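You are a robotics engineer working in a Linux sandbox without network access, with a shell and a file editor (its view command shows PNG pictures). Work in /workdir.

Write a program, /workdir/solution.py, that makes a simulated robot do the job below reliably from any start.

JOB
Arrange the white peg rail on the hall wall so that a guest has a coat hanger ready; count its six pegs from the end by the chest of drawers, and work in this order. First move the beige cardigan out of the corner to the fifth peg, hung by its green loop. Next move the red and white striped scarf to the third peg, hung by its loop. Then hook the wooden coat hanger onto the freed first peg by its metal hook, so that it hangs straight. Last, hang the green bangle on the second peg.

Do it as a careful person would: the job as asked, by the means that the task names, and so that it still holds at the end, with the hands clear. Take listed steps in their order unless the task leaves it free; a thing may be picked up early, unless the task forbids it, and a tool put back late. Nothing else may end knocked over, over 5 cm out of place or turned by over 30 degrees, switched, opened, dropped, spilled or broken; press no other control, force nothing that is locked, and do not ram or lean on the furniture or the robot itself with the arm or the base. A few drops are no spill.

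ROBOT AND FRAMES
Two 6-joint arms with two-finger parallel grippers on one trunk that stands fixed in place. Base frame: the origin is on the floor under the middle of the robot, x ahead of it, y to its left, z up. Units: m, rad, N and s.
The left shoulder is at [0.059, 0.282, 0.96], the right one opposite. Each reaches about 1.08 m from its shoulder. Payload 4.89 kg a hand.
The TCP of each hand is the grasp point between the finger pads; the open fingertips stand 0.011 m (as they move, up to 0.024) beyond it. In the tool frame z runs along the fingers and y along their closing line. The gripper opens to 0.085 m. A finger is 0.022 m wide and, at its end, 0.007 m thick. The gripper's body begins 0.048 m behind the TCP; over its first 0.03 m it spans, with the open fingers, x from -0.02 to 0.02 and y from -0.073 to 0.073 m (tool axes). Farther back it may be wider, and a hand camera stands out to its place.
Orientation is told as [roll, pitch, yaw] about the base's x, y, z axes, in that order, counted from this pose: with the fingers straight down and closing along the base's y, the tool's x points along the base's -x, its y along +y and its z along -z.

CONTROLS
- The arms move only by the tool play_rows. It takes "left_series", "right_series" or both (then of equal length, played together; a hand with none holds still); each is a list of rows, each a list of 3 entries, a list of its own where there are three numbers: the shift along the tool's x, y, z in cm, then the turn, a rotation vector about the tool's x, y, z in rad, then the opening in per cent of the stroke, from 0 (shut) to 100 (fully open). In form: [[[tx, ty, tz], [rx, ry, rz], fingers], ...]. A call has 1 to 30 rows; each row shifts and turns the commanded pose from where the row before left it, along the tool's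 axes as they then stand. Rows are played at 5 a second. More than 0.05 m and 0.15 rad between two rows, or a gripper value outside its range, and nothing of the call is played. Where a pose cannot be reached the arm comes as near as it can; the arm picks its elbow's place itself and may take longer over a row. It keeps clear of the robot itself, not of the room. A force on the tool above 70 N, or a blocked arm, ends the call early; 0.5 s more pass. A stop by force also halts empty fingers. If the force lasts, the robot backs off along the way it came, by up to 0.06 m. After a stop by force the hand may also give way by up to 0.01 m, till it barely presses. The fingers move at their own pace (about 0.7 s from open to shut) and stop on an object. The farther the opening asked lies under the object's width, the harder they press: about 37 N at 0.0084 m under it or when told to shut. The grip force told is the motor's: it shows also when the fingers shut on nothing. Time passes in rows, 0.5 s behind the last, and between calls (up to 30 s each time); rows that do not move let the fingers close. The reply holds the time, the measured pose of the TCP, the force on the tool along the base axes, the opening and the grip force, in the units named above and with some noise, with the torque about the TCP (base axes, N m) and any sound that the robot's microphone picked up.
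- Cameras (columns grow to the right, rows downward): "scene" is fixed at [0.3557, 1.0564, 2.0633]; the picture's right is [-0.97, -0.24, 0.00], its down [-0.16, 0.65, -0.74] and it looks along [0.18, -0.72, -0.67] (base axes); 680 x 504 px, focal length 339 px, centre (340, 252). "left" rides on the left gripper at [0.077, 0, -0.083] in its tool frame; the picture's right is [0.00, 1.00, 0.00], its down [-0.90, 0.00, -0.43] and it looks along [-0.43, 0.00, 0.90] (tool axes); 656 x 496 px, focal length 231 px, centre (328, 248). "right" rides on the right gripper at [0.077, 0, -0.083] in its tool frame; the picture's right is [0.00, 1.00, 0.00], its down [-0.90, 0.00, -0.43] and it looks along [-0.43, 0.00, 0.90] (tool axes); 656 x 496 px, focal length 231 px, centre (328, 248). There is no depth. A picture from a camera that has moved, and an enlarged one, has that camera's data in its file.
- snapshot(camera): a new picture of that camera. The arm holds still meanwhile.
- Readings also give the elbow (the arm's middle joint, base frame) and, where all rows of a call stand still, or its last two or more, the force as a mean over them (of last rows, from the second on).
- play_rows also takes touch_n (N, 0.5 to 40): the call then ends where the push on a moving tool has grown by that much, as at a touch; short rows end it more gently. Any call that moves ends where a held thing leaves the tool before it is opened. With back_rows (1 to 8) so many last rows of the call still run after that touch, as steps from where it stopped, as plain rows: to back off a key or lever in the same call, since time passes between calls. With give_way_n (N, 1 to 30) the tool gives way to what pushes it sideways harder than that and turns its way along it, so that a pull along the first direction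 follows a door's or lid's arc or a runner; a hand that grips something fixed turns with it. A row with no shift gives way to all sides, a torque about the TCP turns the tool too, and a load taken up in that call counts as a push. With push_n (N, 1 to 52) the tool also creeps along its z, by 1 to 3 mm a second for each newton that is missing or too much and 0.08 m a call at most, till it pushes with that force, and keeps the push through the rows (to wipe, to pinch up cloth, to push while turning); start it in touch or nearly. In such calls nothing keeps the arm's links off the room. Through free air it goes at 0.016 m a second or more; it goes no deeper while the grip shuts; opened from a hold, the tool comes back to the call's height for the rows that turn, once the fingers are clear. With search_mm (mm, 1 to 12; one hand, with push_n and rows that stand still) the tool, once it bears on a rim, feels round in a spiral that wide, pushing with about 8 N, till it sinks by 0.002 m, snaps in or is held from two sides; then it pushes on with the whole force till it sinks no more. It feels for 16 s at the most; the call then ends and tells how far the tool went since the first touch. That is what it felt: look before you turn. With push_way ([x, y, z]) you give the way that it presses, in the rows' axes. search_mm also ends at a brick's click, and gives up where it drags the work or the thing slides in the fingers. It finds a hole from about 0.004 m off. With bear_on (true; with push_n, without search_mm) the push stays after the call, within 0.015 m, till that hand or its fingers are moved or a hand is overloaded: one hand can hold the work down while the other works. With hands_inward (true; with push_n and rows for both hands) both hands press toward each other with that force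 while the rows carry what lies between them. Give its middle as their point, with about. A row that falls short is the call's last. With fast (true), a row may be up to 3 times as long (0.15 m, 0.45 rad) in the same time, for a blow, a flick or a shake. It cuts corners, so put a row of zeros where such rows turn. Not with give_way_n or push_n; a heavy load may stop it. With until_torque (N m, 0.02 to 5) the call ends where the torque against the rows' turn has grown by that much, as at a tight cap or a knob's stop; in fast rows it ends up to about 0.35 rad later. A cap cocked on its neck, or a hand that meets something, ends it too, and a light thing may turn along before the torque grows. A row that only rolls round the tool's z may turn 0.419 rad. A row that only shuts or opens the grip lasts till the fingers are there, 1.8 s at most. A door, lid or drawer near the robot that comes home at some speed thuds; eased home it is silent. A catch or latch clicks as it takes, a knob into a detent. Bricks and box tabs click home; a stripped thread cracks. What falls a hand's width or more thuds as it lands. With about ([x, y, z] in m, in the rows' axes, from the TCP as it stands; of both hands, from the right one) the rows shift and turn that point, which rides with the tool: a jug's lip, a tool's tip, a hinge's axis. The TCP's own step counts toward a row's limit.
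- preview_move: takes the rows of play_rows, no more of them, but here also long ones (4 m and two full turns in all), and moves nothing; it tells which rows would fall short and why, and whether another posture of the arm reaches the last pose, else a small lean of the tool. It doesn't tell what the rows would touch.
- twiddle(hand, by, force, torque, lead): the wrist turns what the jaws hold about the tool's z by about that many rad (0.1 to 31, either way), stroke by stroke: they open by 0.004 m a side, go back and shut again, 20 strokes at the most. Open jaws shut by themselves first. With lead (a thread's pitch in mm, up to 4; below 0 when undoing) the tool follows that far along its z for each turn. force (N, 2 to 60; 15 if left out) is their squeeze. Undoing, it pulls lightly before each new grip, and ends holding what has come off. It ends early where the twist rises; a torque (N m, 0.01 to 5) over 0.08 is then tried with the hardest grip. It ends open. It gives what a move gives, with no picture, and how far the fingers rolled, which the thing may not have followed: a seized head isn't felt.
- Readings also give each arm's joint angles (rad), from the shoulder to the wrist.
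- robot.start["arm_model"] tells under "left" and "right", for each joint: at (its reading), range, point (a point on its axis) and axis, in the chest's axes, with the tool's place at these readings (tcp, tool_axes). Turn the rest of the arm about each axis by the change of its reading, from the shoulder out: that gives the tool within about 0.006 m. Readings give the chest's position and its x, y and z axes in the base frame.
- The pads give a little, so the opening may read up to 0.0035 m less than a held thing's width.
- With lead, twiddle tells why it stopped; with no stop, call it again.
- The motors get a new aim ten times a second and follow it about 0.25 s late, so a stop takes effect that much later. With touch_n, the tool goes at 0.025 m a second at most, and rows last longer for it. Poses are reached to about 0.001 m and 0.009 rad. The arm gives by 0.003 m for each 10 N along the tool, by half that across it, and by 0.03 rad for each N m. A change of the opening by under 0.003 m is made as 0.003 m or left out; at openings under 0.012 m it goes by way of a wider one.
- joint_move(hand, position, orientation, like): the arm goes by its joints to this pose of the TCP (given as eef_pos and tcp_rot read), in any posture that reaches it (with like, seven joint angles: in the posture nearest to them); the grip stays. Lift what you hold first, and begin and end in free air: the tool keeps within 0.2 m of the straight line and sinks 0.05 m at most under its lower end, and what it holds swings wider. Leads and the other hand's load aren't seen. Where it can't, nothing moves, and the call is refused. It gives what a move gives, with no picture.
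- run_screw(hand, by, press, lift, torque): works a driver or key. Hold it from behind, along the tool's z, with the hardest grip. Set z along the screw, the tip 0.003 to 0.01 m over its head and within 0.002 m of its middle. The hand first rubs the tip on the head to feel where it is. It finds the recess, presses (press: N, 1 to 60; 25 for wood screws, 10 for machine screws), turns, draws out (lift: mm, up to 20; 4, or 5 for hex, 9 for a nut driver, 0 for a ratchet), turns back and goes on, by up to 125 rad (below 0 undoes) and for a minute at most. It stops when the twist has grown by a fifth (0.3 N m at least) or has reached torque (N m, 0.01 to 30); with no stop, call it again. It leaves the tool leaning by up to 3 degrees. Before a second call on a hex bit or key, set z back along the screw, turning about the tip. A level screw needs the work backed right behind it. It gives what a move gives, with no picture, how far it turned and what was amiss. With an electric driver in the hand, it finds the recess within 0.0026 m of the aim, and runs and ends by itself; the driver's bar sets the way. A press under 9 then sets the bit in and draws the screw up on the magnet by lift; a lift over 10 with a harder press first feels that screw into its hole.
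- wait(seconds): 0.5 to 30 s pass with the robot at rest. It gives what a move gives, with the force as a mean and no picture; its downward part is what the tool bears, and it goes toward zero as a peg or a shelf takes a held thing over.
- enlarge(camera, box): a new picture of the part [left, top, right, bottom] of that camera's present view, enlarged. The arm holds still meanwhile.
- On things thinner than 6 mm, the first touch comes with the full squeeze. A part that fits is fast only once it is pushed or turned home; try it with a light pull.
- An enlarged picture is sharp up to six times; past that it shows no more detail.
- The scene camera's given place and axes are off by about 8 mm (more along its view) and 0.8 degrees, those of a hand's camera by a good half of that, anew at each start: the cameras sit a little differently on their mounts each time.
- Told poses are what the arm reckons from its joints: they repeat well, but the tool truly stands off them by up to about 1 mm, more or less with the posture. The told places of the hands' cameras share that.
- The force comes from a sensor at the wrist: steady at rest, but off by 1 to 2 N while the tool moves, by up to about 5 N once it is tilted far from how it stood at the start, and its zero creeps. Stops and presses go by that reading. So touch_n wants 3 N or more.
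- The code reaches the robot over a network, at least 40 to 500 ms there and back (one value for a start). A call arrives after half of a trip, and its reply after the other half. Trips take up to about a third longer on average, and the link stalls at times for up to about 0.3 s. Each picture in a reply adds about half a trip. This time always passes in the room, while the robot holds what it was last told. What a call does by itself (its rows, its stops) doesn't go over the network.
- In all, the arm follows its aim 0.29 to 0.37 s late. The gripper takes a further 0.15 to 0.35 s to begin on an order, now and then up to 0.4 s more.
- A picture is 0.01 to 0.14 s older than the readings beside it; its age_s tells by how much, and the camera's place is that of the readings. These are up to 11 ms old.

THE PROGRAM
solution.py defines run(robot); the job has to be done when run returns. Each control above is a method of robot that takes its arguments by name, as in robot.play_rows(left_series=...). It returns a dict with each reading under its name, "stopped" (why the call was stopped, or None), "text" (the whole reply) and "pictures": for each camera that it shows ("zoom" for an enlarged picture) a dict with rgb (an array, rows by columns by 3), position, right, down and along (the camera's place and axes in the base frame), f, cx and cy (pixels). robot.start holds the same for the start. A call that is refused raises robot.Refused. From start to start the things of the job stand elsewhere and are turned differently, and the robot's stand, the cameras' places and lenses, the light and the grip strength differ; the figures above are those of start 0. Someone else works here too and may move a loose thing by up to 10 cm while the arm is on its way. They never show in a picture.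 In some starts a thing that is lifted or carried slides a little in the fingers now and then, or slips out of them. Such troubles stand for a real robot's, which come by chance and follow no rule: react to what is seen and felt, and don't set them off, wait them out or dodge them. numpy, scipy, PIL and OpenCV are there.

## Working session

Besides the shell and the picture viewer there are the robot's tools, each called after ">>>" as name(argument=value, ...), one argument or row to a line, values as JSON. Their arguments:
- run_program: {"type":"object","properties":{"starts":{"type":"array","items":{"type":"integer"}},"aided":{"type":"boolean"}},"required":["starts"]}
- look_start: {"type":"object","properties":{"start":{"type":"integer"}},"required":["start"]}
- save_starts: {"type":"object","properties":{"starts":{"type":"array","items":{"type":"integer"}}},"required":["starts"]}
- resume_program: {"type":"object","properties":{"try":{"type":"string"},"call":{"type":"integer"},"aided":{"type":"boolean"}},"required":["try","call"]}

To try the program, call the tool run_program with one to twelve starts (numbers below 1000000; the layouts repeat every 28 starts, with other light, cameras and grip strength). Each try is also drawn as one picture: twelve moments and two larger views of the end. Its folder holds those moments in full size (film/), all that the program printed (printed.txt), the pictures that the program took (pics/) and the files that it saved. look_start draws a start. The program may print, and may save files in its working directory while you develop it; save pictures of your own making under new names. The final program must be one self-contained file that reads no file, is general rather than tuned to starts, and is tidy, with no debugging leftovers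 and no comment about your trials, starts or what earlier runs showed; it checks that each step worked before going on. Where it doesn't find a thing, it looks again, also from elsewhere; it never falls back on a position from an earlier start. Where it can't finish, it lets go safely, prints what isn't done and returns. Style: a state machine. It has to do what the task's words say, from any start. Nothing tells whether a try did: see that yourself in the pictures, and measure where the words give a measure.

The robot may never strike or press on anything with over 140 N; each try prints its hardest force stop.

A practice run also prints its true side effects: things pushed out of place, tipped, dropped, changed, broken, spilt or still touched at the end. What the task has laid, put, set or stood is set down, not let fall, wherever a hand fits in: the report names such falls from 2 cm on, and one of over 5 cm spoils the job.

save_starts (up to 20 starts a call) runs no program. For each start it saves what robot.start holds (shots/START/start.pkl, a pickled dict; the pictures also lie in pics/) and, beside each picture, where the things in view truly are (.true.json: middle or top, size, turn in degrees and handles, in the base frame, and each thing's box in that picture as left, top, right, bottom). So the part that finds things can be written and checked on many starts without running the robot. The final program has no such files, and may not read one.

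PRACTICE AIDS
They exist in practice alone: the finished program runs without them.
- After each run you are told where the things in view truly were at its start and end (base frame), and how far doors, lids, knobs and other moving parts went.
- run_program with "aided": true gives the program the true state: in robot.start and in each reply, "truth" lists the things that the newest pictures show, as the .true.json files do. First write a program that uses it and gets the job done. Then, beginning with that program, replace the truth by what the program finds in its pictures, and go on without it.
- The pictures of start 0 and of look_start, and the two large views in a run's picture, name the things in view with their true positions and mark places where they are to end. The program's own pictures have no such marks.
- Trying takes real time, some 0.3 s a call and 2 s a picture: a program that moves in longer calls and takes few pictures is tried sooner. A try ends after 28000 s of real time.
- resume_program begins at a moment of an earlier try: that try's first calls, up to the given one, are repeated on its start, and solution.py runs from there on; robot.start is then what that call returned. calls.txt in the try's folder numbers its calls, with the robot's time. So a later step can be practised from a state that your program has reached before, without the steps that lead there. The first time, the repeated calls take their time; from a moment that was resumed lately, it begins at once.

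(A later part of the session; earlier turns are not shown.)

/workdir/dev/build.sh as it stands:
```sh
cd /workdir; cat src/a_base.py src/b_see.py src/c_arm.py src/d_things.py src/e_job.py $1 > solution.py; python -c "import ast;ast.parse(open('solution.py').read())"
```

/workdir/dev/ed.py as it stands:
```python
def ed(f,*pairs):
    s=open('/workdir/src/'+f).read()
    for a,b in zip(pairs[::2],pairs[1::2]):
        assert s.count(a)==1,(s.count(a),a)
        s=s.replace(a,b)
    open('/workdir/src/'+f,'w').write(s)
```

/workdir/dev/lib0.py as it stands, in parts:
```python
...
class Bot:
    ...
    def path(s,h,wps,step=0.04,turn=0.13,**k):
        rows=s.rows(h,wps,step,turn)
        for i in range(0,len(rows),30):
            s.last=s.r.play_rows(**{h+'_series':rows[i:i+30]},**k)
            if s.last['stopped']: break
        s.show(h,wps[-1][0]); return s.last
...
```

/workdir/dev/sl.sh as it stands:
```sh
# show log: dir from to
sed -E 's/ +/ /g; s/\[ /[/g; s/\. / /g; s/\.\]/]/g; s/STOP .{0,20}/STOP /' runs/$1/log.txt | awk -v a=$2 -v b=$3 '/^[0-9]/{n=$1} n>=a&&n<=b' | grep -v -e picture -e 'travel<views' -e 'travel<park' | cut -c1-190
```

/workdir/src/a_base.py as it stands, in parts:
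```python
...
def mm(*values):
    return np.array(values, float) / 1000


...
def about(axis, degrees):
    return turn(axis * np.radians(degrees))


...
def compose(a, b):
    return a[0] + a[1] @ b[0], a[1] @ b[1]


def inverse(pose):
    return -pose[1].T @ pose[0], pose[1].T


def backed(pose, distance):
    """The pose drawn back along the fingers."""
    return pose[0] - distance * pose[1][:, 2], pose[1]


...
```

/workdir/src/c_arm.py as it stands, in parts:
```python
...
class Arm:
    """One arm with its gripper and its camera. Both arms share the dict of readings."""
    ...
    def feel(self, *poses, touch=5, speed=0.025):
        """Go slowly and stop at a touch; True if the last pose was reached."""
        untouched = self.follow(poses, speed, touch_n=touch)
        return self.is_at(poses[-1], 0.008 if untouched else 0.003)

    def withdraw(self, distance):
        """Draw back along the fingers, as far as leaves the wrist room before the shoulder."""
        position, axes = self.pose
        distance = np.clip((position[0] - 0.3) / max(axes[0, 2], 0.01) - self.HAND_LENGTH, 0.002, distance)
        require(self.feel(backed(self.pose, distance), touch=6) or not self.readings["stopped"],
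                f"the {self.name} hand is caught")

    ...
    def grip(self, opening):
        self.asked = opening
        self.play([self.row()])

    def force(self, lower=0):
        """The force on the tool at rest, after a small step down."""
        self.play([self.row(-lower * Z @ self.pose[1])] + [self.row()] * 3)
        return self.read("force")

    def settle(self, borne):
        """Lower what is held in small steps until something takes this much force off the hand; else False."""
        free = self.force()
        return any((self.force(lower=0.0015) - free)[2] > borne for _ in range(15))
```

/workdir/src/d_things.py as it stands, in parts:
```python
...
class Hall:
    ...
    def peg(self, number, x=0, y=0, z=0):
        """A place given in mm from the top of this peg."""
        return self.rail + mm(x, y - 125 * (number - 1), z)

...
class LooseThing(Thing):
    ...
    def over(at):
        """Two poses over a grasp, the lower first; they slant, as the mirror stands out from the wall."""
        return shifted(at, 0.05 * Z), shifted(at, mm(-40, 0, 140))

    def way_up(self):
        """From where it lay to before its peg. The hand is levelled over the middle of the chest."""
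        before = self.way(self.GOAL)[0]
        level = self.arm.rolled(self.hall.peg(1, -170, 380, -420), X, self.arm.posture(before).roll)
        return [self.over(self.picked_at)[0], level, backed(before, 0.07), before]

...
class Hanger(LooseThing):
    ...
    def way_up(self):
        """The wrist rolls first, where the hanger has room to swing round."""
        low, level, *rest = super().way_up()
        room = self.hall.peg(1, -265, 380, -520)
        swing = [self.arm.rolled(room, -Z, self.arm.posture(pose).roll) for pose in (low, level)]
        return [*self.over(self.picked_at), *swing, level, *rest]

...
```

```bash
cd /workdir && ls runs/043_start98 runs/043_start98/film | head -40; grep -l tipped -r runs --include=*.txt | head; ls dev
```

```text
runs/043_start98:
cal.pkl
calls.txt
film
film.png
log.txt
pics
printed.txt
solution.py

runs/043_start98/film:
00_0s.png
01_35s.png
02_58s.png
03_84s.png
04_111s.png
05_141s.png
06_170s.png
07_212s.png
08_267s.png
09_339s.png
10_423s.png
11_497s.png
M26.pkl
ba.py
build.sh
dr.py
dry.py
e1.py
e2.py
e3.py
e4.py
e5.py
e6.py
e7.py
e8.py
e9.py
ed.py
geo.py
gm.pkl
gm.py
gm2.pkl
gm2.py
hg.py
k1.py
kin.py
lib0.py
log.py
m1.py
m2.py
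m3.py
m4.py
m5.py
mont.py
sl.sh
sm.py
t1.py
t10.py
t11.py
t2.py
t3.py
t4.py
t5.py
t6.py
t7.py
t8.py
t9.py
tv.py
```

View /workdir/runs/043_start98/film.png

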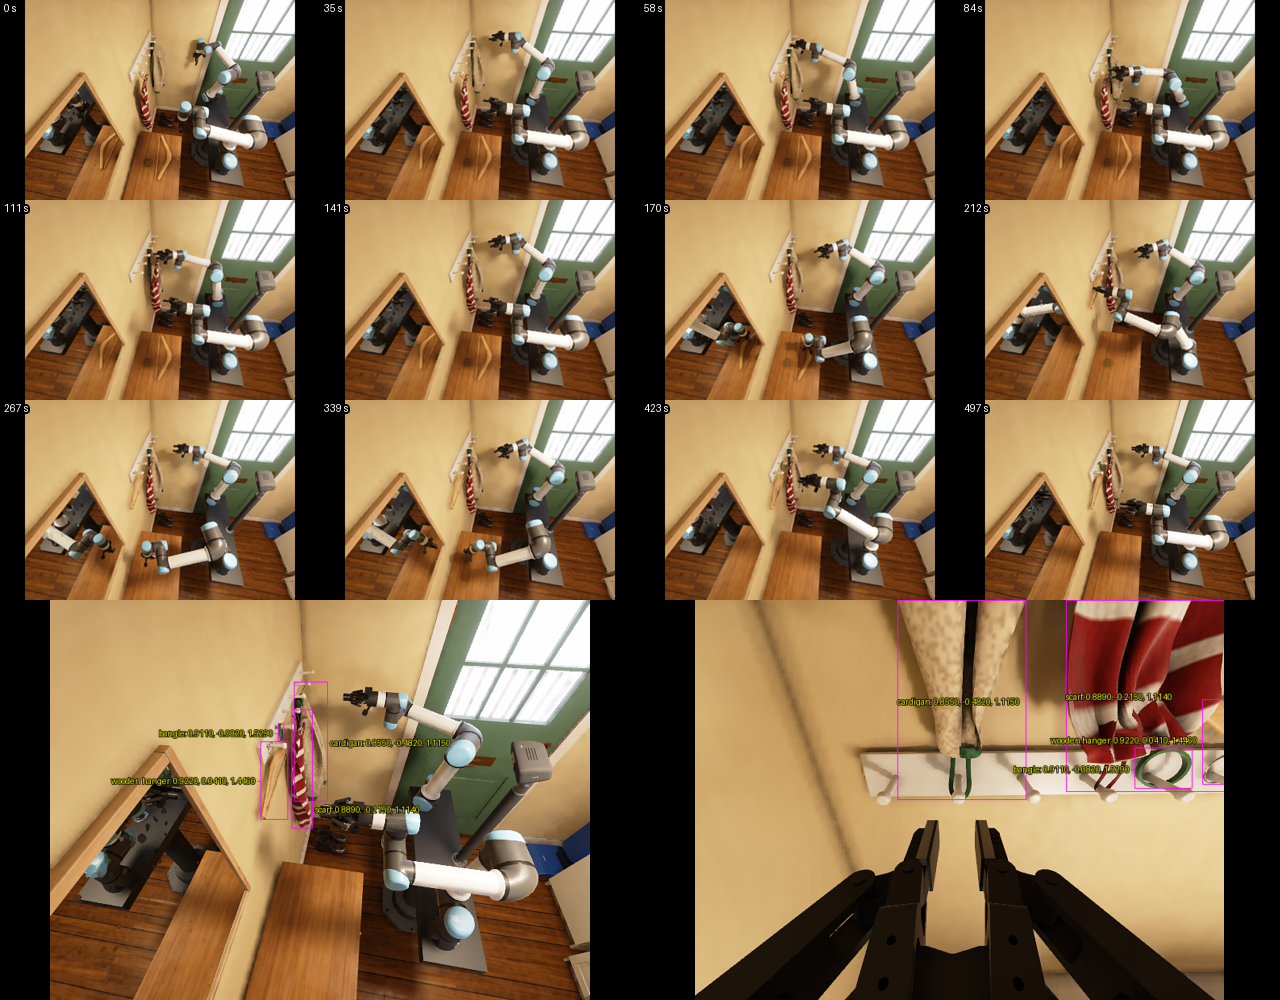

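```bash
cd /workdir && for d in runs/03[1-9]* runs/04*; do [ -f $d/log.txt ] && echo "$(basename $d) $(grep -E 'true \[ *-?[0-9.]+ +-1[0-9][0-9]\.[0-9]* +-[2-4][0-9]\.' $d/log.txt | tail -1 | sed -E 's/.*true//; s/ +/ /g')"; done; for d in runs/03[4-8]*; do echo $d $(tail -1 $d/printed.txt | cut -c1-150); done
```

```text
031_start14  [ -4. -125.5 -33. ] -81.0 84 h105
031_start2  [ -10. -124.5 -31. ] 74.0 91 h86
031_start35  [ -9. -124.5 -31. ] -119.0 89 h104
031_start36  [ 11. -127.5 -34. ] 88.0 87 h85
031_start38  [ -11. -124.5 -31. ] -116.0 89 h103
031_start39 
031_start40  [ -8. -123.5 -31. ] 66.0 88 h103
031_start41 
032_start14  [ -4. -127.5 -32. ] 62.0 85 h83
032_start2  [ -12. -124.5 -31. ] 75.0 91 h85
032_start39  [ -13. -123.5 -31. ] -112.0 88 h103
032_start40  [ -2. -125.5 -33. ] 81.0 87 h75
032_start41  [ 10. -126.5 -34. ] -82.0 86 h104
032_start5  [ -9. -124.5 -31. ] 62.0 89 h85
033_start57  [ -11. -124.5 -31. ] -115.0 89 h104
033_start62  [ 6. -126.5 -33. ] -102.0 87 h82
033_start65  [ -12. -124.5 -31. ] -116.0 89 h103
033_start71  [ -10. -124.5 -31. ] -115.0 89 h86
033_start72  [ 3. -126.5 -33. ] -84.0 86 h105
033_start73  [ -14. -124.5 -31. ] 67.0 89 h104
033_start74  [ -14. -124.5 -31. ] -113.0 89 h104
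033_start75  [ -14. -123.5 -31. ] 69.0 88 h103
039_start60  [ 13. -123.5 -34. ] 74.0 87 h84
039_start70  [ 13. -124.5 -35. ] 85.0 84 h105
039_start77  [ 9. -124.5 -34. ] 88.0 84 h77
039_start78  [ 26. -125.5 -36. ] -89.0 90 h77
039_start79  [ 19. -125.5 -35. ] 10.0 86 h76
039_start80  [ 9. -124.5 -34. ] -97.0 83 h105
039_start81  [ 19. -124.5 -35. ] 86.0 87 h77
039_start83  [ 11. -124.5 -35. ] 83.0 83 h105
042_start104  [ 28. -127.5 -35. ] -87.0 91 h104
042_start78  [ 15. -125.5 -33. ] -100.0 83 h96
042_start82  [ 12. -124.5 -35. ] 157.0 85 h77
042_start84  [ 17. -124.5 -35. ] -100.0 87 h80
042_start87  [ 16. -124.5 -35. ] -91.0 85 h106
042_start91  [ 13. -123.5 -35. ] -94.0 84 h105
042_start92  [ 14. -124.5 -35. ] 83.0 83 h106
042_start98  [ 9. -125.5 -34. ] 88.0 84 h105
043_start105  [ 24. -125.5 -35. ] 92.0 89 h77
043_start109  [ 14. -124.5 -35. ] 82.0 86 h78
043_start126  [ 2. -125.5 -33. ] 89.0 85 h105
043_start154  [ 15. -126.5 -35. ] 63.0 86 h82
043_start42  [ 3. -124.5 -34. ] -17.0 84 h77
043_start98  [ 15. -124.5 -34. ] 102.0 92 h105
runs/034_start57 [([4.0, 0.0, -32.0], -117.0, 90)]
runs/035_start57 [([-13.0, -1.0, -32.0], -85.0, 84)]
runs/036_start57 [([7.0, 0.0, -34.0], -88.0, 84)]
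runs/037_start57 [([15.0, 2.0, -35.0], -92.0, 85)]
runs/038_start57 out [-109.0, 17.0, -70.0] [-3.3, 2.0, 2.2] 24 [([21.0, 0.0, -35.0], -90.0, 87)]
```

```bash
cd /workdir && cat > dev/m6.py <<'E'

def run(robot):
    rd=dict(robot.start); a=Arm(robot,HAND,rd); a.asked=0; P=np.array(PEG)
    B=lambda:[t for t in rd['truth'] if t['name']=='bangle'][0]
    T=lambda w:print(w,np.round((np.array(B()['centre'])-P)*1000).tolist(),B()['yaw'],B()['tilt'])
    a.force(); T('start'); c=np.array(B()['centre'])
    g=compose(inverse((c,np.eye(3))),a.pose)
    a.feel(compose((c+mm(DX,0,2),about(Z,DYAW)),g))
    a.settle(1.6); a.grip(.024); a.withdraw(.11); T('out')
E
bash dev/sl.sh 043_start154 140 160 | grep -e hook_on -e settle | cut -c1-130; cat src/a_base.py src/b_see.py src/c_arm.py dev/m6.py > solution.py; echo "HAND,PEG,DX,DYAW='right',[.896,-.0825,1.563],0,-16" >> solution.py
```

```text
150 340s r move<hook_on<hang [-25.6 -129.3 -48.9] F [-1.4 -2.1 -1.8] op 7.6 | true [-20 -124.5 -17 ] 121.0 96 h92 
151 341s r feel<thread<hook_on [-16.7 -128.9 -51.3] F [-2.8 -1.6 -1 ] op 7.6 | true [-11 -124.5 -19 ] 121.0 96 h91 
152 343s r feel<hook_on<hang [6.2 -129 -60.5] F [-2.2 -2.1 -1.2] op 7.6 | true [12 -124.5 -28 ] 121.0 96 h91 
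153 345s r force<settle<hook_on [6.2 -128.8 -60.8] F [-2.4 -1.5 -1.2] op 7.6 | true [11 -124.5 -29 ] 122.0 96 h91 
154 346s r force<settle [6.1 -128.5 -61.7] F [-2.6 -1.8 -1.1] op 7.6 | true [11 -124.5 -30 ] 122.0 96 h91 
155 348s r force<settle [6 -128.7 -63.1] F [-1.6 -1.6 1.6] op 7.6 | true [11 -124.5 -31 ] 122.0 96 h92 
156 350s r grip<release<hook_on [6.9 -128.5 -64.1] F [-2.1 -2.3 -0.6] op 23.7 | true [15 -126.5 -35 ] 63.0 86 h82 
```

>>> resume_program(
  try="043_start98",
  call=188,
  aided=true,
)

```text
start 98: the program ran to its end; ended at 472 s after 7 calls; force stops 0; side effects: bangle tipped; picture: runs/044_start98/film.png
truly, at the start (base frame, m): cardigan middle [0.851, -0.61, 1.118], turned 86.0 degrees; fifth peg rail hook top [0.896, -0.457, 1.563], turned -90.0 degrees; scarf middle [0.883, 0.032, 1.116], turned -90.0 degrees; third peg rail hook top [0.896, -0.207, 1.563], turned -90.0 degrees; wooden hanger middle [0.583, 0.406, 0.807], turned 94.0 degrees; left peg rail hook top [0.896, 0.043, 1.563], turned -90.0 degrees; bangle middle [0.785, 0.499, 0.806], turned 46.0 degrees; second peg rail hook top [0.896, -0.082, 1.563], turned -90.0 degrees
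truly, at the end (base frame, m): cardigan middle [0.855, -0.482, 1.115], turned 89.0 degrees; fifth peg rail hook top [0.896, -0.457, 1.563], turned -90.0 degrees; scarf middle [0.889, -0.215, 1.114], turned -97.0 degrees; third peg rail hook top [0.896, -0.207, 1.563], turned -90.0 degrees; wooden hanger middle [0.922, 0.041, 1.446], turned -89.0 degrees; left peg rail hook top [0.896, 0.043, 1.563], turned -90.0 degrees; bangle middle [0.906, -0.081, 1.529], turned 88.0 degrees; second peg rail hook top [0.896, -0.082, 1.563], turned -90.0 degrees
truly, parts that move: hall chest top right drawer slides from 0 (shut) to 320 (open) mm: 0 at the start, 0 to 0 on the way, 0 at the end; hall chest middle right drawer slides from 0 (shut) to 320 (open) mm: 0 at the start, 0 to 0 on the way, 0 at the end
start [12.0, -1.0, -30.0] 103.0 81
out [10.0, 2.0, -34.0] 88.0 95
```

```bash
cd /workdir && bash dev/sl.sh 043_start154 64 88 | cut -c1-150;  bash dev/sl.sh 043_start126 78 92 | grep -e hook_on -e slide | cut -c1-150
```

```text
 search find<take<take 0.87 [-399.2 342 -755.9] [0 0 96] 
 fit find<take<take 0.98 [-400.7 357.3 -755.9] [0 0 94.1] | true [-313 363.5 -756 ] 94.0 0 h14
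65 146s r move<travel<watch [-280.8 -329.5 -20.1] F [-2.4 -2.2 -1.9] op 85.1 | true [-313 363.5 -756 ] 94.0 0 h14 
66 148s l move<travel<pick [-293.7 293 -689.3] F [0.1 -0.7 1.4] op 58.4 | true [-313 363.5 -756 ] 94.0 0 h14 
 search pick<take<take 0.61 [-400.7 355.8 -755.9] [0 0 94.1] 
 fit pick<take<take 0.55 [-400.8 356.1 -755.9] [0 0 94.2] | true [-313 363.5 -756 ] 94.0 0 h14
68 152s l feel<pick<take [-293.9 291.9 -732.9] F [0.6 -0.6 0.9] op 58.4 | true [-313 363.5 -756 ] 94.0 0 h14 
69 154s l feel<pick<take [-293.7 291.8 -743.9] F [0 -1.5 1.5] op 58.4 | true [-313 363.5 -756 ] 94.0 0 h14 STOP eft hand): the force on the tool chang
70 156s l move<pick<take [-293.9 292 -739.8] F [0.2 -0.4 0.3] op 58.4 | true [-313 363.5 -756 ] 94.0 0 h14 
71 157s l grip<grip<pick [-293.9 292 -739.7] F [0 -0.3 0.5] op 37.5 | true [-314 363.5 -756 ] 94.0 0 h14 
72 164s l move<travel<hang [-267.3 380 -519.8] F [-0.4 -0.6 -1.3] op 37.3 | true [-298 312.5 -540 ] -127.0 3 h43 
73 171s l move<travel<hang [-197.6 133 -92.8] F [-1.1 -1.5 1.4] op 37.3 | true [-177 60.5 -111 ] -87.0 92 h399 
74 172s l move<travel<hang [-130.1 110.7 -62.6] F [-1.2 -1 1.6] op 37.3 | true [-110 38.5 -80 ] -87.0 92 h397 
 search measure_grasp<_m<hang 0.49 [-126.1 106.7 -62.4] [-90.2 -2.2 -84.1] 
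 fit measure_grasp<_m<hang 0.50 [-127.5 109.7 -62.1] [-89.3 -2.9 -86.1] | true [-110 38.5 -80 ] -87.0 92 h397
 slide [1 -0.4 2.6] [0.9 -4 -0.7] middle [-105.9 39.4 -78.7] | true [-110 38.5 -80 ] -87.0 92 h397
77 175s l move<hook_on<hang [-130 110.6 -63.7] F [-0.9 -1 1.5] op 37.3 | true [-115 37.5 -82 ] -91.0 92 h403 
78 180s l feel<thread<hook_on [-31.5 109.2 -65.6] F [-1 -2 1.9] op 36.8 | true [-19 36.5 -83 ] -89.0 99 h397 
79 183s l feel<hook_on<hang [10 111.2 -81.2] F [-1.1 -0.6 1.6] op 36.8 | true [22 37.5 -99 ] -90.0 100 h397 
80 186s l feel<hook_on<hang [11.4 99.4 -98.4] F [-1.3 -1.9 2 ] op 36.8 | true [23 24.5 -105 ] -90.0 100 h348 
81 189s l feel<hook_on<hang [10.4 86.6 -112.3] F [-0.7 -0.9 1.8] op 36.8 | true [22 11.5 -107 ] -90.0 100 h288 
82 192s l feel<hook_on<hang [10.7 71.8 -124.4] F [-1.9 -0.9 1.8] op 36.3 | true [21 -1.5 -108 ] -90.0 104 h235 
83 193s l force<settle<hook_on [10.6 71.9 -124.3] F [-2.2 -1.2 1.8] op 36.3 | true [21 -1.5 -108 ] -90.0 104 h234 
84 195s l force<settle [10.8 72 -125.5] F [-1 -1.4 2.8] op 36.3 | true [21 -1.5 -109 ] -90.0 104 h235 
85 197s l force<settle [10.5 71.8 -126.3] F [-0.8 -2.4 4.7] op 36.3 | true [21 -1.5 -110 ] -90.0 104 h236 
86 198s l grip<release<hook_on [10.6 71.9 -127.4] F [-1.7 -1.5 3.2] op 58.4 | true [-6 -0.5 -113 ] -89.0 90 h235 
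87 204s l feel<withdraw<release [-99.5 79.8 -129.2] F [-0.7 -1.6 3.1] op 58.4 | true [-6 -0.5 -113 ] -89.0 90 h234 
 slide [2.3 -1 1.6] [-0.7 -1 0.9] middle [-108.9 34.3 -83.3] | true [-112 34.5 -83 ] -90.0 90 h402
85 175s l move<hook_on<hang [-129.7 112.7 -64.7] F [1.1 -0.9 -0.8] op 37.1 | true [-115 38.5 -81 ] -91.0 91 h397 
86 180s l feel<thread<hook_on [-31.6 112.1 -68 ] F [0.3 -0.8 -1.2] op 37.1 | true [-17 38.5 -85 ] -91.0 91 h397 
87 182s l feel<hook_on<hang [11.5 112.9 -82.2] F [0.7 -1.9 -1 ] op 37.1 | true [26 39.5 -99 ] -91.0 90 h396 
88 185s l feel<hook_on<hang [11.2 100.7 -99.4] F [0.7 -1.4 -0.2] op 37.1 | true [26 25.5 -104 ] -91.0 91 h345 
89 188s l feel<hook_on<hang [12.3 89 -114 ] F [0.9 -1.3 -1.1] op 37.1 | true [27 13.5 -107 ] -91.0 91 h284 
90 191s l feel<hook_on<hang [10.9 73.4 -125.1] F [0.4 -1.3 -0.6] op 37.1 | true [26 -0.5 -108 ] -91.0 91 h240 
91 192s l force<settle<hook_on [11.1 73.4 -125.4] F [0.5 -1.1 -0.4] op 37.1 | true [26 -0.5 -108 ] -91.0 91 h240 
```

```bash
cd /workdir && for d in runs/03[1-9]* runs/04[0-3]*; do [ -f $d/log.txt ] && grep -B1 -A1 'move<travel<hang.*STOP' $d/log.txt | sed -E 's/ +/ /g; s/\[ /[/g; s/\. / /g; s/F \[[^]]*\]//; s/\(left.*//' | grep -v '^--' | awk -v d=$(basename $d) '{print d, $0}' | cut -c1-140; done
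```

```text
033_start65 105 228s l grip<grip<pick [-87.2 426.8 -738.2]  op 8.4 | true [-55 426.5 -757 ] -10.0 0 h13 
033_start65 106 230s l move<travel<hang [-113.8 411.3 -602.5]  op 0.0 | true [-58 415.5 -757 ] -29.0 0 h12 STOP stopped in row 7 
033_start65 107 232s l force<put_back [-113.7 411.2 -602.4]  op 0.0 | true [-58 415.5 -757 ] -29.0 0 h12 
033_start71 72 153s l grip<grip<pick [-292.2 305.1 -739.2]  op 37.6 | true [-307 377.5 -756 ] 90.0 0 h14 
033_start71 73 154s l move<travel<hang [-316.5 305.1 -636.8]  op 0.0 | true [-307 376.5 -756 ] 90.0 0 h14 STOP stopped in row 4 
033_start71 74 156s l force<put_back [-316.5 305.2 -636.9]  op 0.0 | true [-307 376.5 -756 ] 90.0 0 h14 
039_start70 106 253s l grip<grip<pick [-144.8 454.4 -738 ]  op 9.6 | true [-112 454.5 -757 ] 43.0 0 h12 
039_start70 107 255s l move<travel<hang [-152.9 431.3 -601.7]  op 0.0 | true [-98 447.5 -757 ] 46.0 0 h12 STOP stopped in row 7 
039_start70 108 257s l force<put_back [-152.7 431.7 -602.1]  op 0.0 | true [-98 447.5 -757 ] 46.0 0 h12 
039_start79 70 147s l grip<grip<pick [-265.5 314 -739.5]  op 37.2 | true [-282 387.5 -756 ] 91.0 0 h14 
039_start79 71 148s l move<travel<hang [-297.5 327 -584.3]  op 0.0 | true [-301 383.5 -756 ] 92.0 0 h14 STOP stopped in row 6 
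039_start79 72 150s l force<put_back [-297.3 327 -584.3]  op 0.0 | true [-301 383.5 -756 ] 92.0 0 h14 
039_start79 126 292s l grip<grip<pick [-37.1 410.8 -736.3]  op 9.1 | true [-4 411.5 -754 ] 86.0 5 h19 
039_start79 127 295s l move<travel<hang [-93.2 397.4 -577.1]  op 0.0 | true [-14 458.5 -757 ] -14.0 180 h12 STOP stopped in row 8 
039_start79 128 296s l force<put_back [-93.1 397.5 -577.3]  op 0.0 | true [-14 458.5 -757 ] -14.0 180 h12 
039_start79 148 334s l grip<grip<pick [-46.7 457.2 -737 ]  op 6.8 | true [-14 456.5 -754 ] -18.0 176 h18 
039_start79 149 337s l move<travel<hang [-102.7 421.8 -565.3]  op 0.0 | true [-3 494.5 -757 ] 35.0 0 h12 STOP stopped in row 9 
039_start79 150 338s l force<put_back [-102.7 421.6 -565.1]  op 0.0 | true [-3 494.5 -757 ] 35.0 0 h12 
042_start87 71 164s l grip<grip<pick [-134.4 575.9 -739.4]  op 37.1 | true [-208 593.5 -756 ] 155.0 0 h14 
042_start87 72 166s l move<travel<hang [-191.3 540.5 -585 ]  op 0.0 | true [-224 588.5 -756 ] 157.0 0 h14 STOP stopped in row 7 
042_start87 73 168s l force<put_back [-191.1 541 -585.5]  op 0.0 | true [-224 588.5 -756 ] 157.0 0 h14 
042_start87 127 321s l grip<grip<pick [-388.6 248.2 -738.2]  op 8.0 | true [-356 249.5 -757 ] -9.0 0 h12 
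042_start87 128 324s l move<travel<hang [-279.1 313.7 -552 ]  op 0.0 | true [-214 294.5 -756 ] -47.0 2 h15 STOP stopped in row 10 
042_start87 129 326s l force<put_back [-279 313.7 -552 ]  op 0.0 | true [-213 294.5 -757 ] -47.0 0 h12 
043_start154 101 237s l grip<grip<pick [-145 454.5 -738.3]  op 9.7 | true [-112 454.5 -757 ] 43.0 0 h13 
043_start154 102 239s l move<travel<hang [-150.1 439 -634.5]  op 0.0 | true [-111 451.5 -757 ] 33.0 0 h12 STOP stopped in row 6 
043_start154 103 241s l force<put_back [-150.2 438.7 -634.2]  op 0.0 | true [-111 451.5 -757 ] 33.0 0 h12 
043_start98 115 288s l grip<grip<pick [-119.6 392.8 -738.2]  op 9.6 | true [-87 391.5 -757 ] 44.0 0 h12 
043_start98 116 291s l move<travel<hang [-146.2 387 -549.9]  op 0.0 | true [-66 422.5 -753 ] 69.0 173 h24 STOP stopped in row 10 
043_start98 117 292s l force<put_back [-146.2 386.9 -549.8]  op 0.0 | true [-67 422.5 -757 ] 70.0 180 h12 
043_start98 137 336s l grip<grip<pick [-100.3 421.8 -738.3]  op 4.8 | true [-68 421.5 -757 ] 68.0 180 h12 
043_start98 138 339s l move<travel<hang [-121.7 409.6 -606.3]  op 0.0 | true [-83 414.5 -757 ] 79.0 180 h12 STOP stopped in row 7 
043_start98 139 341s l force<put_back [-121.7 409.5 -606.4]  op 0.0 | true [-83 414.5 -757 ] 79.0 180 h12 
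```

```bash
cd /workdir && python - <<'E'
import sys; sys.path.insert(0,'dev')
from ed import ed
ed('d_things.py',
'''        """From where it lay to before its peg. The hand is levelled over the middle of the chest."""''',
'''        """From where it lay to before its peg. It is lifted clear, and the hand is levelled over the chest."""''',
'''        return [self.over(self.picked_at)[0], level, backed(before, 0.07), before]''',
'''        return [*self.over(self.picked_at), level, backed(before, 0.07), before]''',
'''        low, level, *rest = super().way_up()''','''        low, high, level, *rest = super().way_up()''',
'''        return [*self.over(self.picked_at), *swing, level, *rest]''','''        return [low, high, *swing, level, *rest]''')
E
python dev/dry.py | cut -c1-150 | grep -e Not -e ' hang '; bash dev/build.sh dev/log.py
```

```text
coat hanger left hang (35, 5) (258, 5) (682, 14) (107, 16) (8, 26)
bangle left hang (35, 11) (216, 3) (768, 14) (128, 11) (8, 22)
```

>>> run_program(
  starts=[200,201,202,203,204,205,206,207,208,209,210,211],
)

```text
start 200: the program ran to its end; ended at 308 s after 139 calls; force stops 0; side effects: none; picture: runs/045_start200/film.png
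truly, at the start (base frame, m): cardigan middle [0.801, -0.56, 1.118], turned 86.0 degrees; fifth peg rail hook top [0.846, -0.408, 1.563], turned -90.0 degrees; scarf middle [0.833, 0.082, 1.116], turned -90.0 degrees; third peg rail hook top [0.846, -0.158, 1.563], turned -90.0 degrees; wooden hanger middle [0.516, 0.597, 0.807], turned 100.0 degrees; left peg rail hook top [0.846, 0.092, 1.563], turned -90.0 degrees; bangle middle [0.634, 0.29, 0.806], turned 79.0 degrees; second peg rail hook top [0.846, -0.033, 1.563], turned -90.0 degrees
truly, at the end (base frame, m): cardigan middle [0.802, -0.431, 1.114], turned 86.0 degrees; fifth peg rail hook top [0.846, -0.408, 1.563], turned -90.0 degrees; scarf middle [0.833, -0.165, 1.116], turned -91.0 degrees; third peg rail hook top [0.846, -0.158, 1.563], turned -90.0 degrees; wooden hanger middle [0.869, 0.092, 1.446], turned -91.0 degrees; left peg rail hook top [0.846, 0.092, 1.563], turned -90.0 degrees; bangle middle [0.86, -0.031, 1.528], turned 80.0 degrees; second peg rail hook top [0.846, -0.033, 1.563], turned -90.0 degrees

start 201: the program ran to its end; ended at 289 s after 133 calls; force stops 0; side effects: none; picture: runs/045_start201/film.png
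truly, at the start (base frame, m): cardigan middle [0.701, -0.46, 1.118], turned 86.0 degrees; fifth peg rail hook top [0.746, -0.307, 1.563], turned -90.0 degrees; scarf middle [0.733, 0.182, 1.116], turned -90.0 degrees; third peg rail hook top [0.746, -0.057, 1.563], turned -90.0 degrees; wooden hanger middle [0.432, 0.675, 0.807], turned -76.0 degrees; left peg rail hook top [0.746, 0.193, 1.563], turned -90.0 degrees; bangle middle [0.707, 0.577, 0.806], turned 101.0 degrees; second peg rail hook top [0.746, 0.068, 1.563], turned -90.0 degrees
truly, at the end (base frame, m): cardigan middle [0.711, -0.331, 1.117], turned 97.0 degrees; fifth peg rail hook top [0.746, -0.307, 1.563], turned -90.0 degrees; scarf middle [0.734, -0.058, 1.117], turned -89.0 degrees; third peg rail hook top [0.746, -0.057, 1.563], turned -90.0 degrees; wooden hanger middle [0.77, 0.192, 1.446], turned -91.0 degrees; left peg rail hook top [0.746, 0.193, 1.563], turned -90.0 degrees; bangle middle [0.769, 0.067, 1.528], turned 94.0 degrees; second peg rail hook top [0.746, 0.068, 1.563], turned -90.0 degrees
truly, parts that move: hall chest top right drawer slides from 0 (shut) to 320 (open) mm: 0 at the start, 0 to 0 on the way, 0 at the end; erase key slides from 0 (shut) to 4 (open) mm: -0 at the start, -0 to -0 on the way, -0 at the end; play key slides from 0 (shut) to 4 (open) mm: -0 at the start, -0 to -0 on the way, -0 at the end; hall chest middle right drawer slides from 0 (shut) to 320 (open) mm: 0 at the start, 0 to 0 on the way, 0 at the end; speaker key slides from 0 (shut) to 4 (open) mm: -0 at the start, -0 to -0 on the way, -0 at the end; phone pound key slides from 0 (shut) to 4 (open) mm: -0 at the start, -0 to -0 on the way, -0 at the end; phone nine key slides from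 0 (shut) to 4 (open) mm: -0 at the start, -0 to -0 on the way, -0 at the end; phone six key slides from 0 (shut) to 4 (open) mm: -0 at the start, -0 to -0 on the way, -0 at the end

start 202: the program ran to its end; ended at 305 s after 139 calls; force stops 0; side effects: none; picture: runs/045_start202/film.png
truly, at the start (base frame, m): cardigan middle [0.751, -0.51, 1.118], turned 86.0 degrees; fifth peg rail hook top [0.796, -0.357, 1.563], turned -90.0 degrees; scarf middle [0.783, 0.132, 1.116], turned -90.0 degrees; third peg rail hook top [0.796, -0.107, 1.563], turned -90.0 degrees; wooden hanger middle [0.571, 0.572, 0.807], turned -1.0 degrees; left peg rail hook top [0.796, 0.143, 1.563], turned -90.0 degrees; bangle middle [0.713, 0.369, 0.806], turned -125.0 degrees; second peg rail hook top [0.796, 0.018, 1.563], turned -90.0 degrees
truly, at the end (base frame, m): cardigan middle [0.751, -0.382, 1.112], turned 85.0 degrees; fifth peg rail hook top [0.796, -0.357, 1.563], turned -90.0 degrees; scarf middle [0.783, -0.115, 1.115], turned -90.0 degrees; third peg rail hook top [0.796, -0.107, 1.563], turned -90.0 degrees; wooden hanger middle [0.81, 0.143, 1.448], turned -93.0 degrees; left peg rail hook top [0.796, 0.143, 1.563], turned -90.0 degrees; bangle middle [0.814, 0.016, 1.528], turned -94.0 degrees; second peg rail hook top [0.796, 0.018, 1.563], turned -90.0 degrees

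start 203: the program ran to its end; ended at 403 s after 159 calls; force stops 0; side effects: bangle tipped; picture: runs/045_start203/film.png
truly, at the start (base frame, m): cardigan middle [0.751, -0.46, 1.118], turned 86.0 degrees; fifth peg rail hook top [0.796, -0.307, 1.563], turned -90.0 degrees; scarf middle [0.783, 0.182, 1.116], turned -90.0 degrees; third peg rail hook top [0.796, -0.057, 1.563], turned -90.0 degrees; wooden hanger middle [0.489, 0.57, 0.807], turned 90.0 degrees; left peg rail hook top [0.796, 0.193, 1.563], turned -90.0 degrees; bangle middle [0.724, 0.481, 0.806], turned -119.0 degrees; second peg rail hook top [0.796, 0.068, 1.563], turned -90.0 degrees
truly, at the end (base frame, m): cardigan middle [0.753, -0.33, 1.114], turned 87.0 degrees; fifth peg rail hook top [0.796, -0.307, 1.563], turned -90.0 degrees; scarf middle [0.782, -0.067, 1.116], turned -89.0 degrees; third peg rail hook top [0.796, -0.057, 1.563], turned -90.0 degrees; wooden hanger middle [0.82, 0.191, 1.446], turned -90.0 degrees; left peg rail hook top [0.796, 0.193, 1.563], turned -90.0 degrees; bangle middle [0.815, 0.067, 1.528], turned 84.0 degrees; second peg rail hook top [0.796, 0.068, 1.563], turned -90.0 degrees
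HANG bangle: the left arm did not get through: stopped in row 13 (left hand): the held thing left the tool; the commanded pose is now the measured one

start 204: the program ran to its end; ended at 334 s after 139 calls; force stops 0; side effects: none; picture: runs/045_start204/film.png
truly, at the start (base frame, m): cardigan middle [0.751, -0.56, 1.118], turned 86.0 degrees; fifth peg rail hook top [0.796, -0.408, 1.563], turned -90.0 degrees; scarf middle [0.783, 0.082, 1.116], turned -90.0 degrees; third peg rail hook top [0.796, -0.158, 1.563], turned -90.0 degrees; wooden hanger middle [0.475, 0.539, 0.807], turned -77.0 degrees; left peg rail hook top [0.796, 0.092, 1.563], turned -90.0 degrees; bangle middle [0.72, 0.413, 0.806], turned 48.0 degrees; second peg rail hook top [0.796, -0.033, 1.563], turned -90.0 degrees
truly, at the end (base frame, m): cardigan middle [0.753, -0.43, 1.115], turned 86.0 degrees; fifth peg rail hook top [0.796, -0.408, 1.563], turned -90.0 degrees; scarf middle [0.78, -0.164, 1.116], turned -90.0 degrees; third peg rail hook top [0.796, -0.158, 1.563], turned -90.0 degrees; wooden hanger middle [0.817, 0.093, 1.447], turned -91.0 degrees; left peg rail hook top [0.796, 0.092, 1.563], turned -90.0 degrees; bangle middle [0.812, -0.032, 1.528], turned 81.0 degrees; second peg rail hook top [0.796, -0.033, 1.563], turned -90.0 degrees
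truly, parts that move: erase key slides from 0 (shut) to 4 (open) mm: -0 at the start, -0 to -0 on the way, -0 at the end; play key slides from 0 (shut) to 4 (open) mm: -0 at the start, -0 to -0 on the way, -0 at the end; speaker key slides from 0 (shut) to 4 (open) mm: -0 at the start, -0 to -0 on the way, -0 at the end

start 205: the program ran to its end; ended at 295 s after 132 calls; force stops 0; side effects: none; picture: runs/045_start205/film.png
truly, at the start (base frame, m): cardigan middle [0.801, -0.46, 1.118], turned 86.0 degrees; fifth peg rail hook top [0.846, -0.307, 1.563], turned -90.0 degrees; scarf middle [0.833, 0.182, 1.116], turned -90.0 degrees; third peg rail hook top [0.846, -0.057, 1.563], turned -90.0 degrees; wooden hanger middle [0.553, 0.502, 0.807], turned 95.0 degrees; left peg rail hook top [0.846, 0.193, 1.563], turned -90.0 degrees; bangle middle [0.789, 0.622, 0.806], turned -4.0 degrees; second peg rail hook top [0.846, 0.068, 1.563], turned -90.0 degrees
truly, at the end (base frame, m): cardigan middle [0.804, -0.336, 1.112], turned 90.0 degrees; fifth peg rail hook top [0.846, -0.307, 1.563], turned -90.0 degrees; scarf middle [0.83, -0.069, 1.116], turned -87.0 degrees; third peg rail hook top [0.846, -0.057, 1.563], turned -90.0 degrees; wooden hanger middle [0.871, 0.192, 1.446], turned -91.0 degrees; left peg rail hook top [0.846, 0.193, 1.563], turned -90.0 degrees; bangle middle [0.866, 0.067, 1.528], turned 19.0 degrees; second peg rail hook top [0.846, 0.068, 1.563], turned -90.0 degrees

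start 206: the program ran to its end; ended at 325 s after 138 calls; force stops 0; side effects: none; picture: runs/045_start206/film.png
truly, at the start (base frame, m): cardigan middle [0.751, -0.46, 1.118], turned 86.0 degrees; fifth peg rail hook top [0.796, -0.307, 1.563], turned -90.0 degrees; scarf middle [0.783, 0.182, 1.116], turned -90.0 degrees; third peg rail hook top [0.796, -0.057, 1.563], turned -90.0 degrees; wooden hanger middle [0.489, 0.57, 0.807], turned 90.0 degrees; left peg rail hook top [0.796, 0.193, 1.563], turned -90.0 degrees; bangle middle [0.676, 0.591, 0.806], turned -25.0 degrees; second peg rail hook top [0.796, 0.068, 1.563], turned -90.0 degrees
truly, at the end (base frame, m): cardigan middle [0.752, -0.33, 1.115], turned 86.0 degrees; fifth peg rail hook top [0.796, -0.307, 1.563], turned -90.0 degrees; scarf middle [0.785, -0.058, 1.116], turned -89.0 degrees; third peg rail hook top [0.796, -0.057, 1.563], turned -90.0 degrees; wooden hanger middle [0.82, 0.191, 1.446], turned -90.0 degrees; left peg rail hook top [0.796, 0.193, 1.563], turned -90.0 degrees; bangle middle [0.808, 0.068, 1.528], turned -83.0 degrees; second peg rail hook top [0.796, 0.068, 1.563], turned -90.0 degrees

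start 207: the program ran to its end; ended at 374 s after 165 calls; force stops 0; side effects: none; picture: runs/045_start207/film.png
truly, at the start (base frame, m): cardigan middle [0.701, -0.46, 1.118], turned 86.0 degrees; fifth peg rail hook top [0.746, -0.307, 1.563], turned -90.0 degrees; scarf middle [0.733, 0.182, 1.116], turned -90.0 degrees; third peg rail hook top [0.746, -0.057, 1.563], turned -90.0 degrees; wooden hanger middle [0.438, 0.642, 0.807], turned -95.0 degrees; left peg rail hook top [0.746, 0.193, 1.563], turned -90.0 degrees; bangle middle [0.679, 0.678, 0.806], turned 22.0 degrees; second peg rail hook top [0.746, 0.068, 1.563], turned -90.0 degrees
truly, at the end (base frame, m): cardigan middle [0.703, -0.332, 1.115], turned 86.0 degrees; fifth peg rail hook top [0.746, -0.307, 1.563], turned -90.0 degrees; scarf middle [0.727, -0.069, 1.116], turned -86.0 degrees; third peg rail hook top [0.746, -0.057, 1.563], turned -90.0 degrees; wooden hanger middle [0.772, 0.192, 1.446], turned -90.0 degrees; left peg rail hook top [0.746, 0.193, 1.563], turned -90.0 degrees; bangle middle [0.765, 0.068, 1.528], turned 87.0 degrees; second peg rail hook top [0.746, 0.068, 1.563], turned -90.0 degrees
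truly, parts that move: erase key slides from 0 (shut) to 4 (open) mm: -0 at the start, -0 to -0 on the way, -0 at the end; play key slides from 0 (shut) to 4 (open) mm: -0 at the start, -0 to -0 on the way, -0 at the end; speaker key slides from 0 (shut) to 4 (open) mm: -0 at the start, -0 to -0 on the way, -0 at the end; phone pound key slides from 0 (shut) to 4 (open) mm: -0 at the start, -0 to -0 on the way, -0 at the end; phone nine key slides from 0 (shut) to 4 (open) mm: -0 at the start, -0 to -0 on the way, -0 at the end; phone six key slides from 0 (shut) to 4 (open) mm: -0 at the start, -0 to -0 on the way, -0 at the end; phone three key slides from 0 (shut) to 4 (open) mm: -0 at the start, -0 to -0 on the way, -0 at the end
TAKE bangle: it is no longer where it lay
HANG bangle: the left arm did not get through: stopped in row 5 (left hand): the held thing left the tool; the commanded pose is now the measured one

start 208: the program ran to its end; ended at 325 s after 139 calls; force stops 0; side effects: none; picture: runs/045_start208/film.png
truly, at the start (base frame, m): cardigan middle [0.801, -0.51, 1.118], turned 86.0 degrees; fifth peg rail hook top [0.846, -0.357, 1.563], turned -90.0 degrees; scarf middle [0.833, 0.132, 1.116], turned -90.0 degrees; third peg rail hook top [0.846, -0.107, 1.563], turned -90.0 degrees; wooden hanger middle [0.648, 0.7, 0.807], turned -87.0 degrees; left peg rail hook top [0.846, 0.143, 1.563], turned -90.0 degrees; bangle middle [0.842, 0.602, 0.806], turned 61.0 degrees; second peg rail hook top [0.846, 0.018, 1.563], turned -90.0 degrees
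truly, at the end (base frame, m): cardigan middle [0.803, -0.383, 1.114], turned 86.0 degrees; fifth peg rail hook top [0.846, -0.357, 1.563], turned -90.0 degrees; scarf middle [0.832, -0.118, 1.116], turned -89.0 degrees; third peg rail hook top [0.846, -0.107, 1.563], turned -90.0 degrees; wooden hanger middle [0.869, 0.143, 1.446], turned -91.0 degrees; left peg rail hook top [0.846, 0.143, 1.563], turned -90.0 degrees; bangle middle [0.861, 0.018, 1.528], turned 83.0 degrees; second peg rail hook top [0.846, 0.018, 1.563], turned -90.0 degrees
truly, parts that move: play key slides from 0 (shut) to 4 (open) mm: -0 at the start, -0 to -0 on the way, -0 at the end; speaker key slides from 0 (shut) to 4 (open) mm: -0 at the start, -0 to -0 on the way, -0 at the end; erase key slides from 0 (shut) to 4 (open) mm: -0 at the start, -0 to -0 on the way, -0 at the end; phone six key slides from 0 (shut) to 4 (open) mm: -0 at the start, -0 to -0 on the way, -0 at the end; phone nine key slides from 0 (shut) to 4 (open) mm: -0 at the start, -0 to -0 on the way, -0 at the end; phone three key slides from 0 (shut) to 4 (open) mm: -0 at the start, -0 to -0 on the way, -0 at the end; phone pound key slides from 0 (shut) to 4 (open) mm: -0 at the start, -0 to -0 on the way, -0 at the end; phone five key slides from 0 (shut) to 4 (open) mm: -0 at the start, -0 to -0 on the way, -0 at the end

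start 209: the program ran to its end; ended at 298 s after 135 calls; force stops 0; side effects: none; picture: runs/045_start209/film.png
truly, at the start (base frame, m): cardigan middle [0.701, -0.56, 1.118], turned 86.0 degrees; fifth peg rail hook top [0.746, -0.408, 1.563], turned -90.0 degrees; scarf middle [0.733, 0.082, 1.116], turned -90.0 degrees; third peg rail hook top [0.746, -0.158, 1.563], turned -90.0 degrees; wooden hanger middle [0.439, 0.47, 0.807], turned 90.0 degrees; left peg rail hook top [0.746, 0.092, 1.563], turned -90.0 degrees; bangle middle [0.679, 0.309, 0.806], turned -87.0 degrees; second peg rail hook top [0.746, -0.033, 1.563], turned -90.0 degrees
truly, at the end (base frame, m): cardigan middle [0.702, -0.432, 1.112], turned 86.0 degrees; fifth peg rail hook top [0.746, -0.408, 1.563], turned -90.0 degrees; scarf middle [0.732, -0.166, 1.116], turned -89.0 degrees; third peg rail hook top [0.746, -0.158, 1.563], turned -90.0 degrees; wooden hanger middle [0.773, 0.092, 1.446], turned -90.0 degrees; left peg rail hook top [0.746, 0.092, 1.563], turned -90.0 degrees; bangle middle [0.76, -0.032, 1.528], turned -96.0 degrees; second peg rail hook top [0.746, -0.033, 1.563], turned -90.0 degrees
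truly, parts that move: hall chest top right drawer slides from 0 (shut) to 320 (open) mm: 0 at the start, 0 to 0 on the way, 0 at the end; hall chest middle right drawer slides from 0 (shut) to 320 (open) mm: 0 at the start, 0 to 0 on the way, 0 at the end

start 210: the program ran to its end; ended at 295 s after 140 calls; force stops 0; side effects: none; picture: runs/045_start210/film.png
truly, at the start (base frame, m): cardigan middle [0.851, -0.61, 1.118], turned 86.0 degrees; fifth peg rail hook top [0.896, -0.457, 1.563], turned -90.0 degrees; scarf middle [0.883, 0.032, 1.116], turned -90.0 degrees; third peg rail hook top [0.896, -0.207, 1.563], turned -90.0 degrees; wooden hanger middle [0.583, 0.406, 0.807], turned 94.0 degrees; left peg rail hook top [0.896, 0.043, 1.563], turned -90.0 degrees; bangle middle [0.785, 0.499, 0.806], turned 46.0 degrees; second peg rail hook top [0.896, -0.082, 1.563], turned -90.0 degrees
truly, at the end (base frame, m): cardigan middle [0.853, -0.482, 1.114], turned 86.0 degrees; fifth peg rail hook top [0.896, -0.457, 1.563], turned -90.0 degrees; scarf middle [0.883, -0.215, 1.116], turned -91.0 degrees; third peg rail hook top [0.896, -0.207, 1.563], turned -90.0 degrees; wooden hanger middle [0.913, 0.042, 1.447], turned -91.0 degrees; left peg rail hook top [0.896, 0.043, 1.563], turned -90.0 degrees; bangle middle [0.903, -0.085, 1.529], turned 91.0 degrees; second peg rail hook top [0.896, -0.082, 1.563], turned -90.0 degrees

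start 211: the program ran to its end; ended at 305 s after 140 calls; force stops 0; side effects: none; picture: runs/045_start211/film.png
truly, at the start (base frame, m): cardigan middle [0.801, -0.51, 1.118], turned 86.0 degrees; fifth peg rail hook top [0.846, -0.357, 1.563], turned -90.0 degrees; scarf middle [0.833, 0.132, 1.116], turned -90.0 degrees; third peg rail hook top [0.846, -0.107, 1.563], turned -90.0 degrees; wooden hanger middle [0.539, 0.52, 0.807], turned 90.0 degrees; left peg rail hook top [0.846, 0.143, 1.563], turned -90.0 degrees; bangle middle [0.749, 0.581, 0.806], turned -60.0 degrees; second peg rail hook top [0.846, 0.018, 1.563], turned -90.0 degrees
truly, at the end (base frame, m): cardigan middle [0.803, -0.38, 1.115], turned 86.0 degrees; fifth peg rail hook top [0.846, -0.357, 1.563], turned -90.0 degrees; scarf middle [0.828, -0.112, 1.115], turned -90.0 degrees; third peg rail hook top [0.846, -0.107, 1.563], turned -90.0 degrees; wooden hanger middle [0.869, 0.142, 1.446], turned -90.0 degrees; left peg rail hook top [0.846, 0.143, 1.563], turned -90.0 degrees; bangle middle [0.861, 0.017, 1.53], turned -97.0 degrees; second peg rail hook top [0.846, 0.018, 1.563], turned -90.0 degrees
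```

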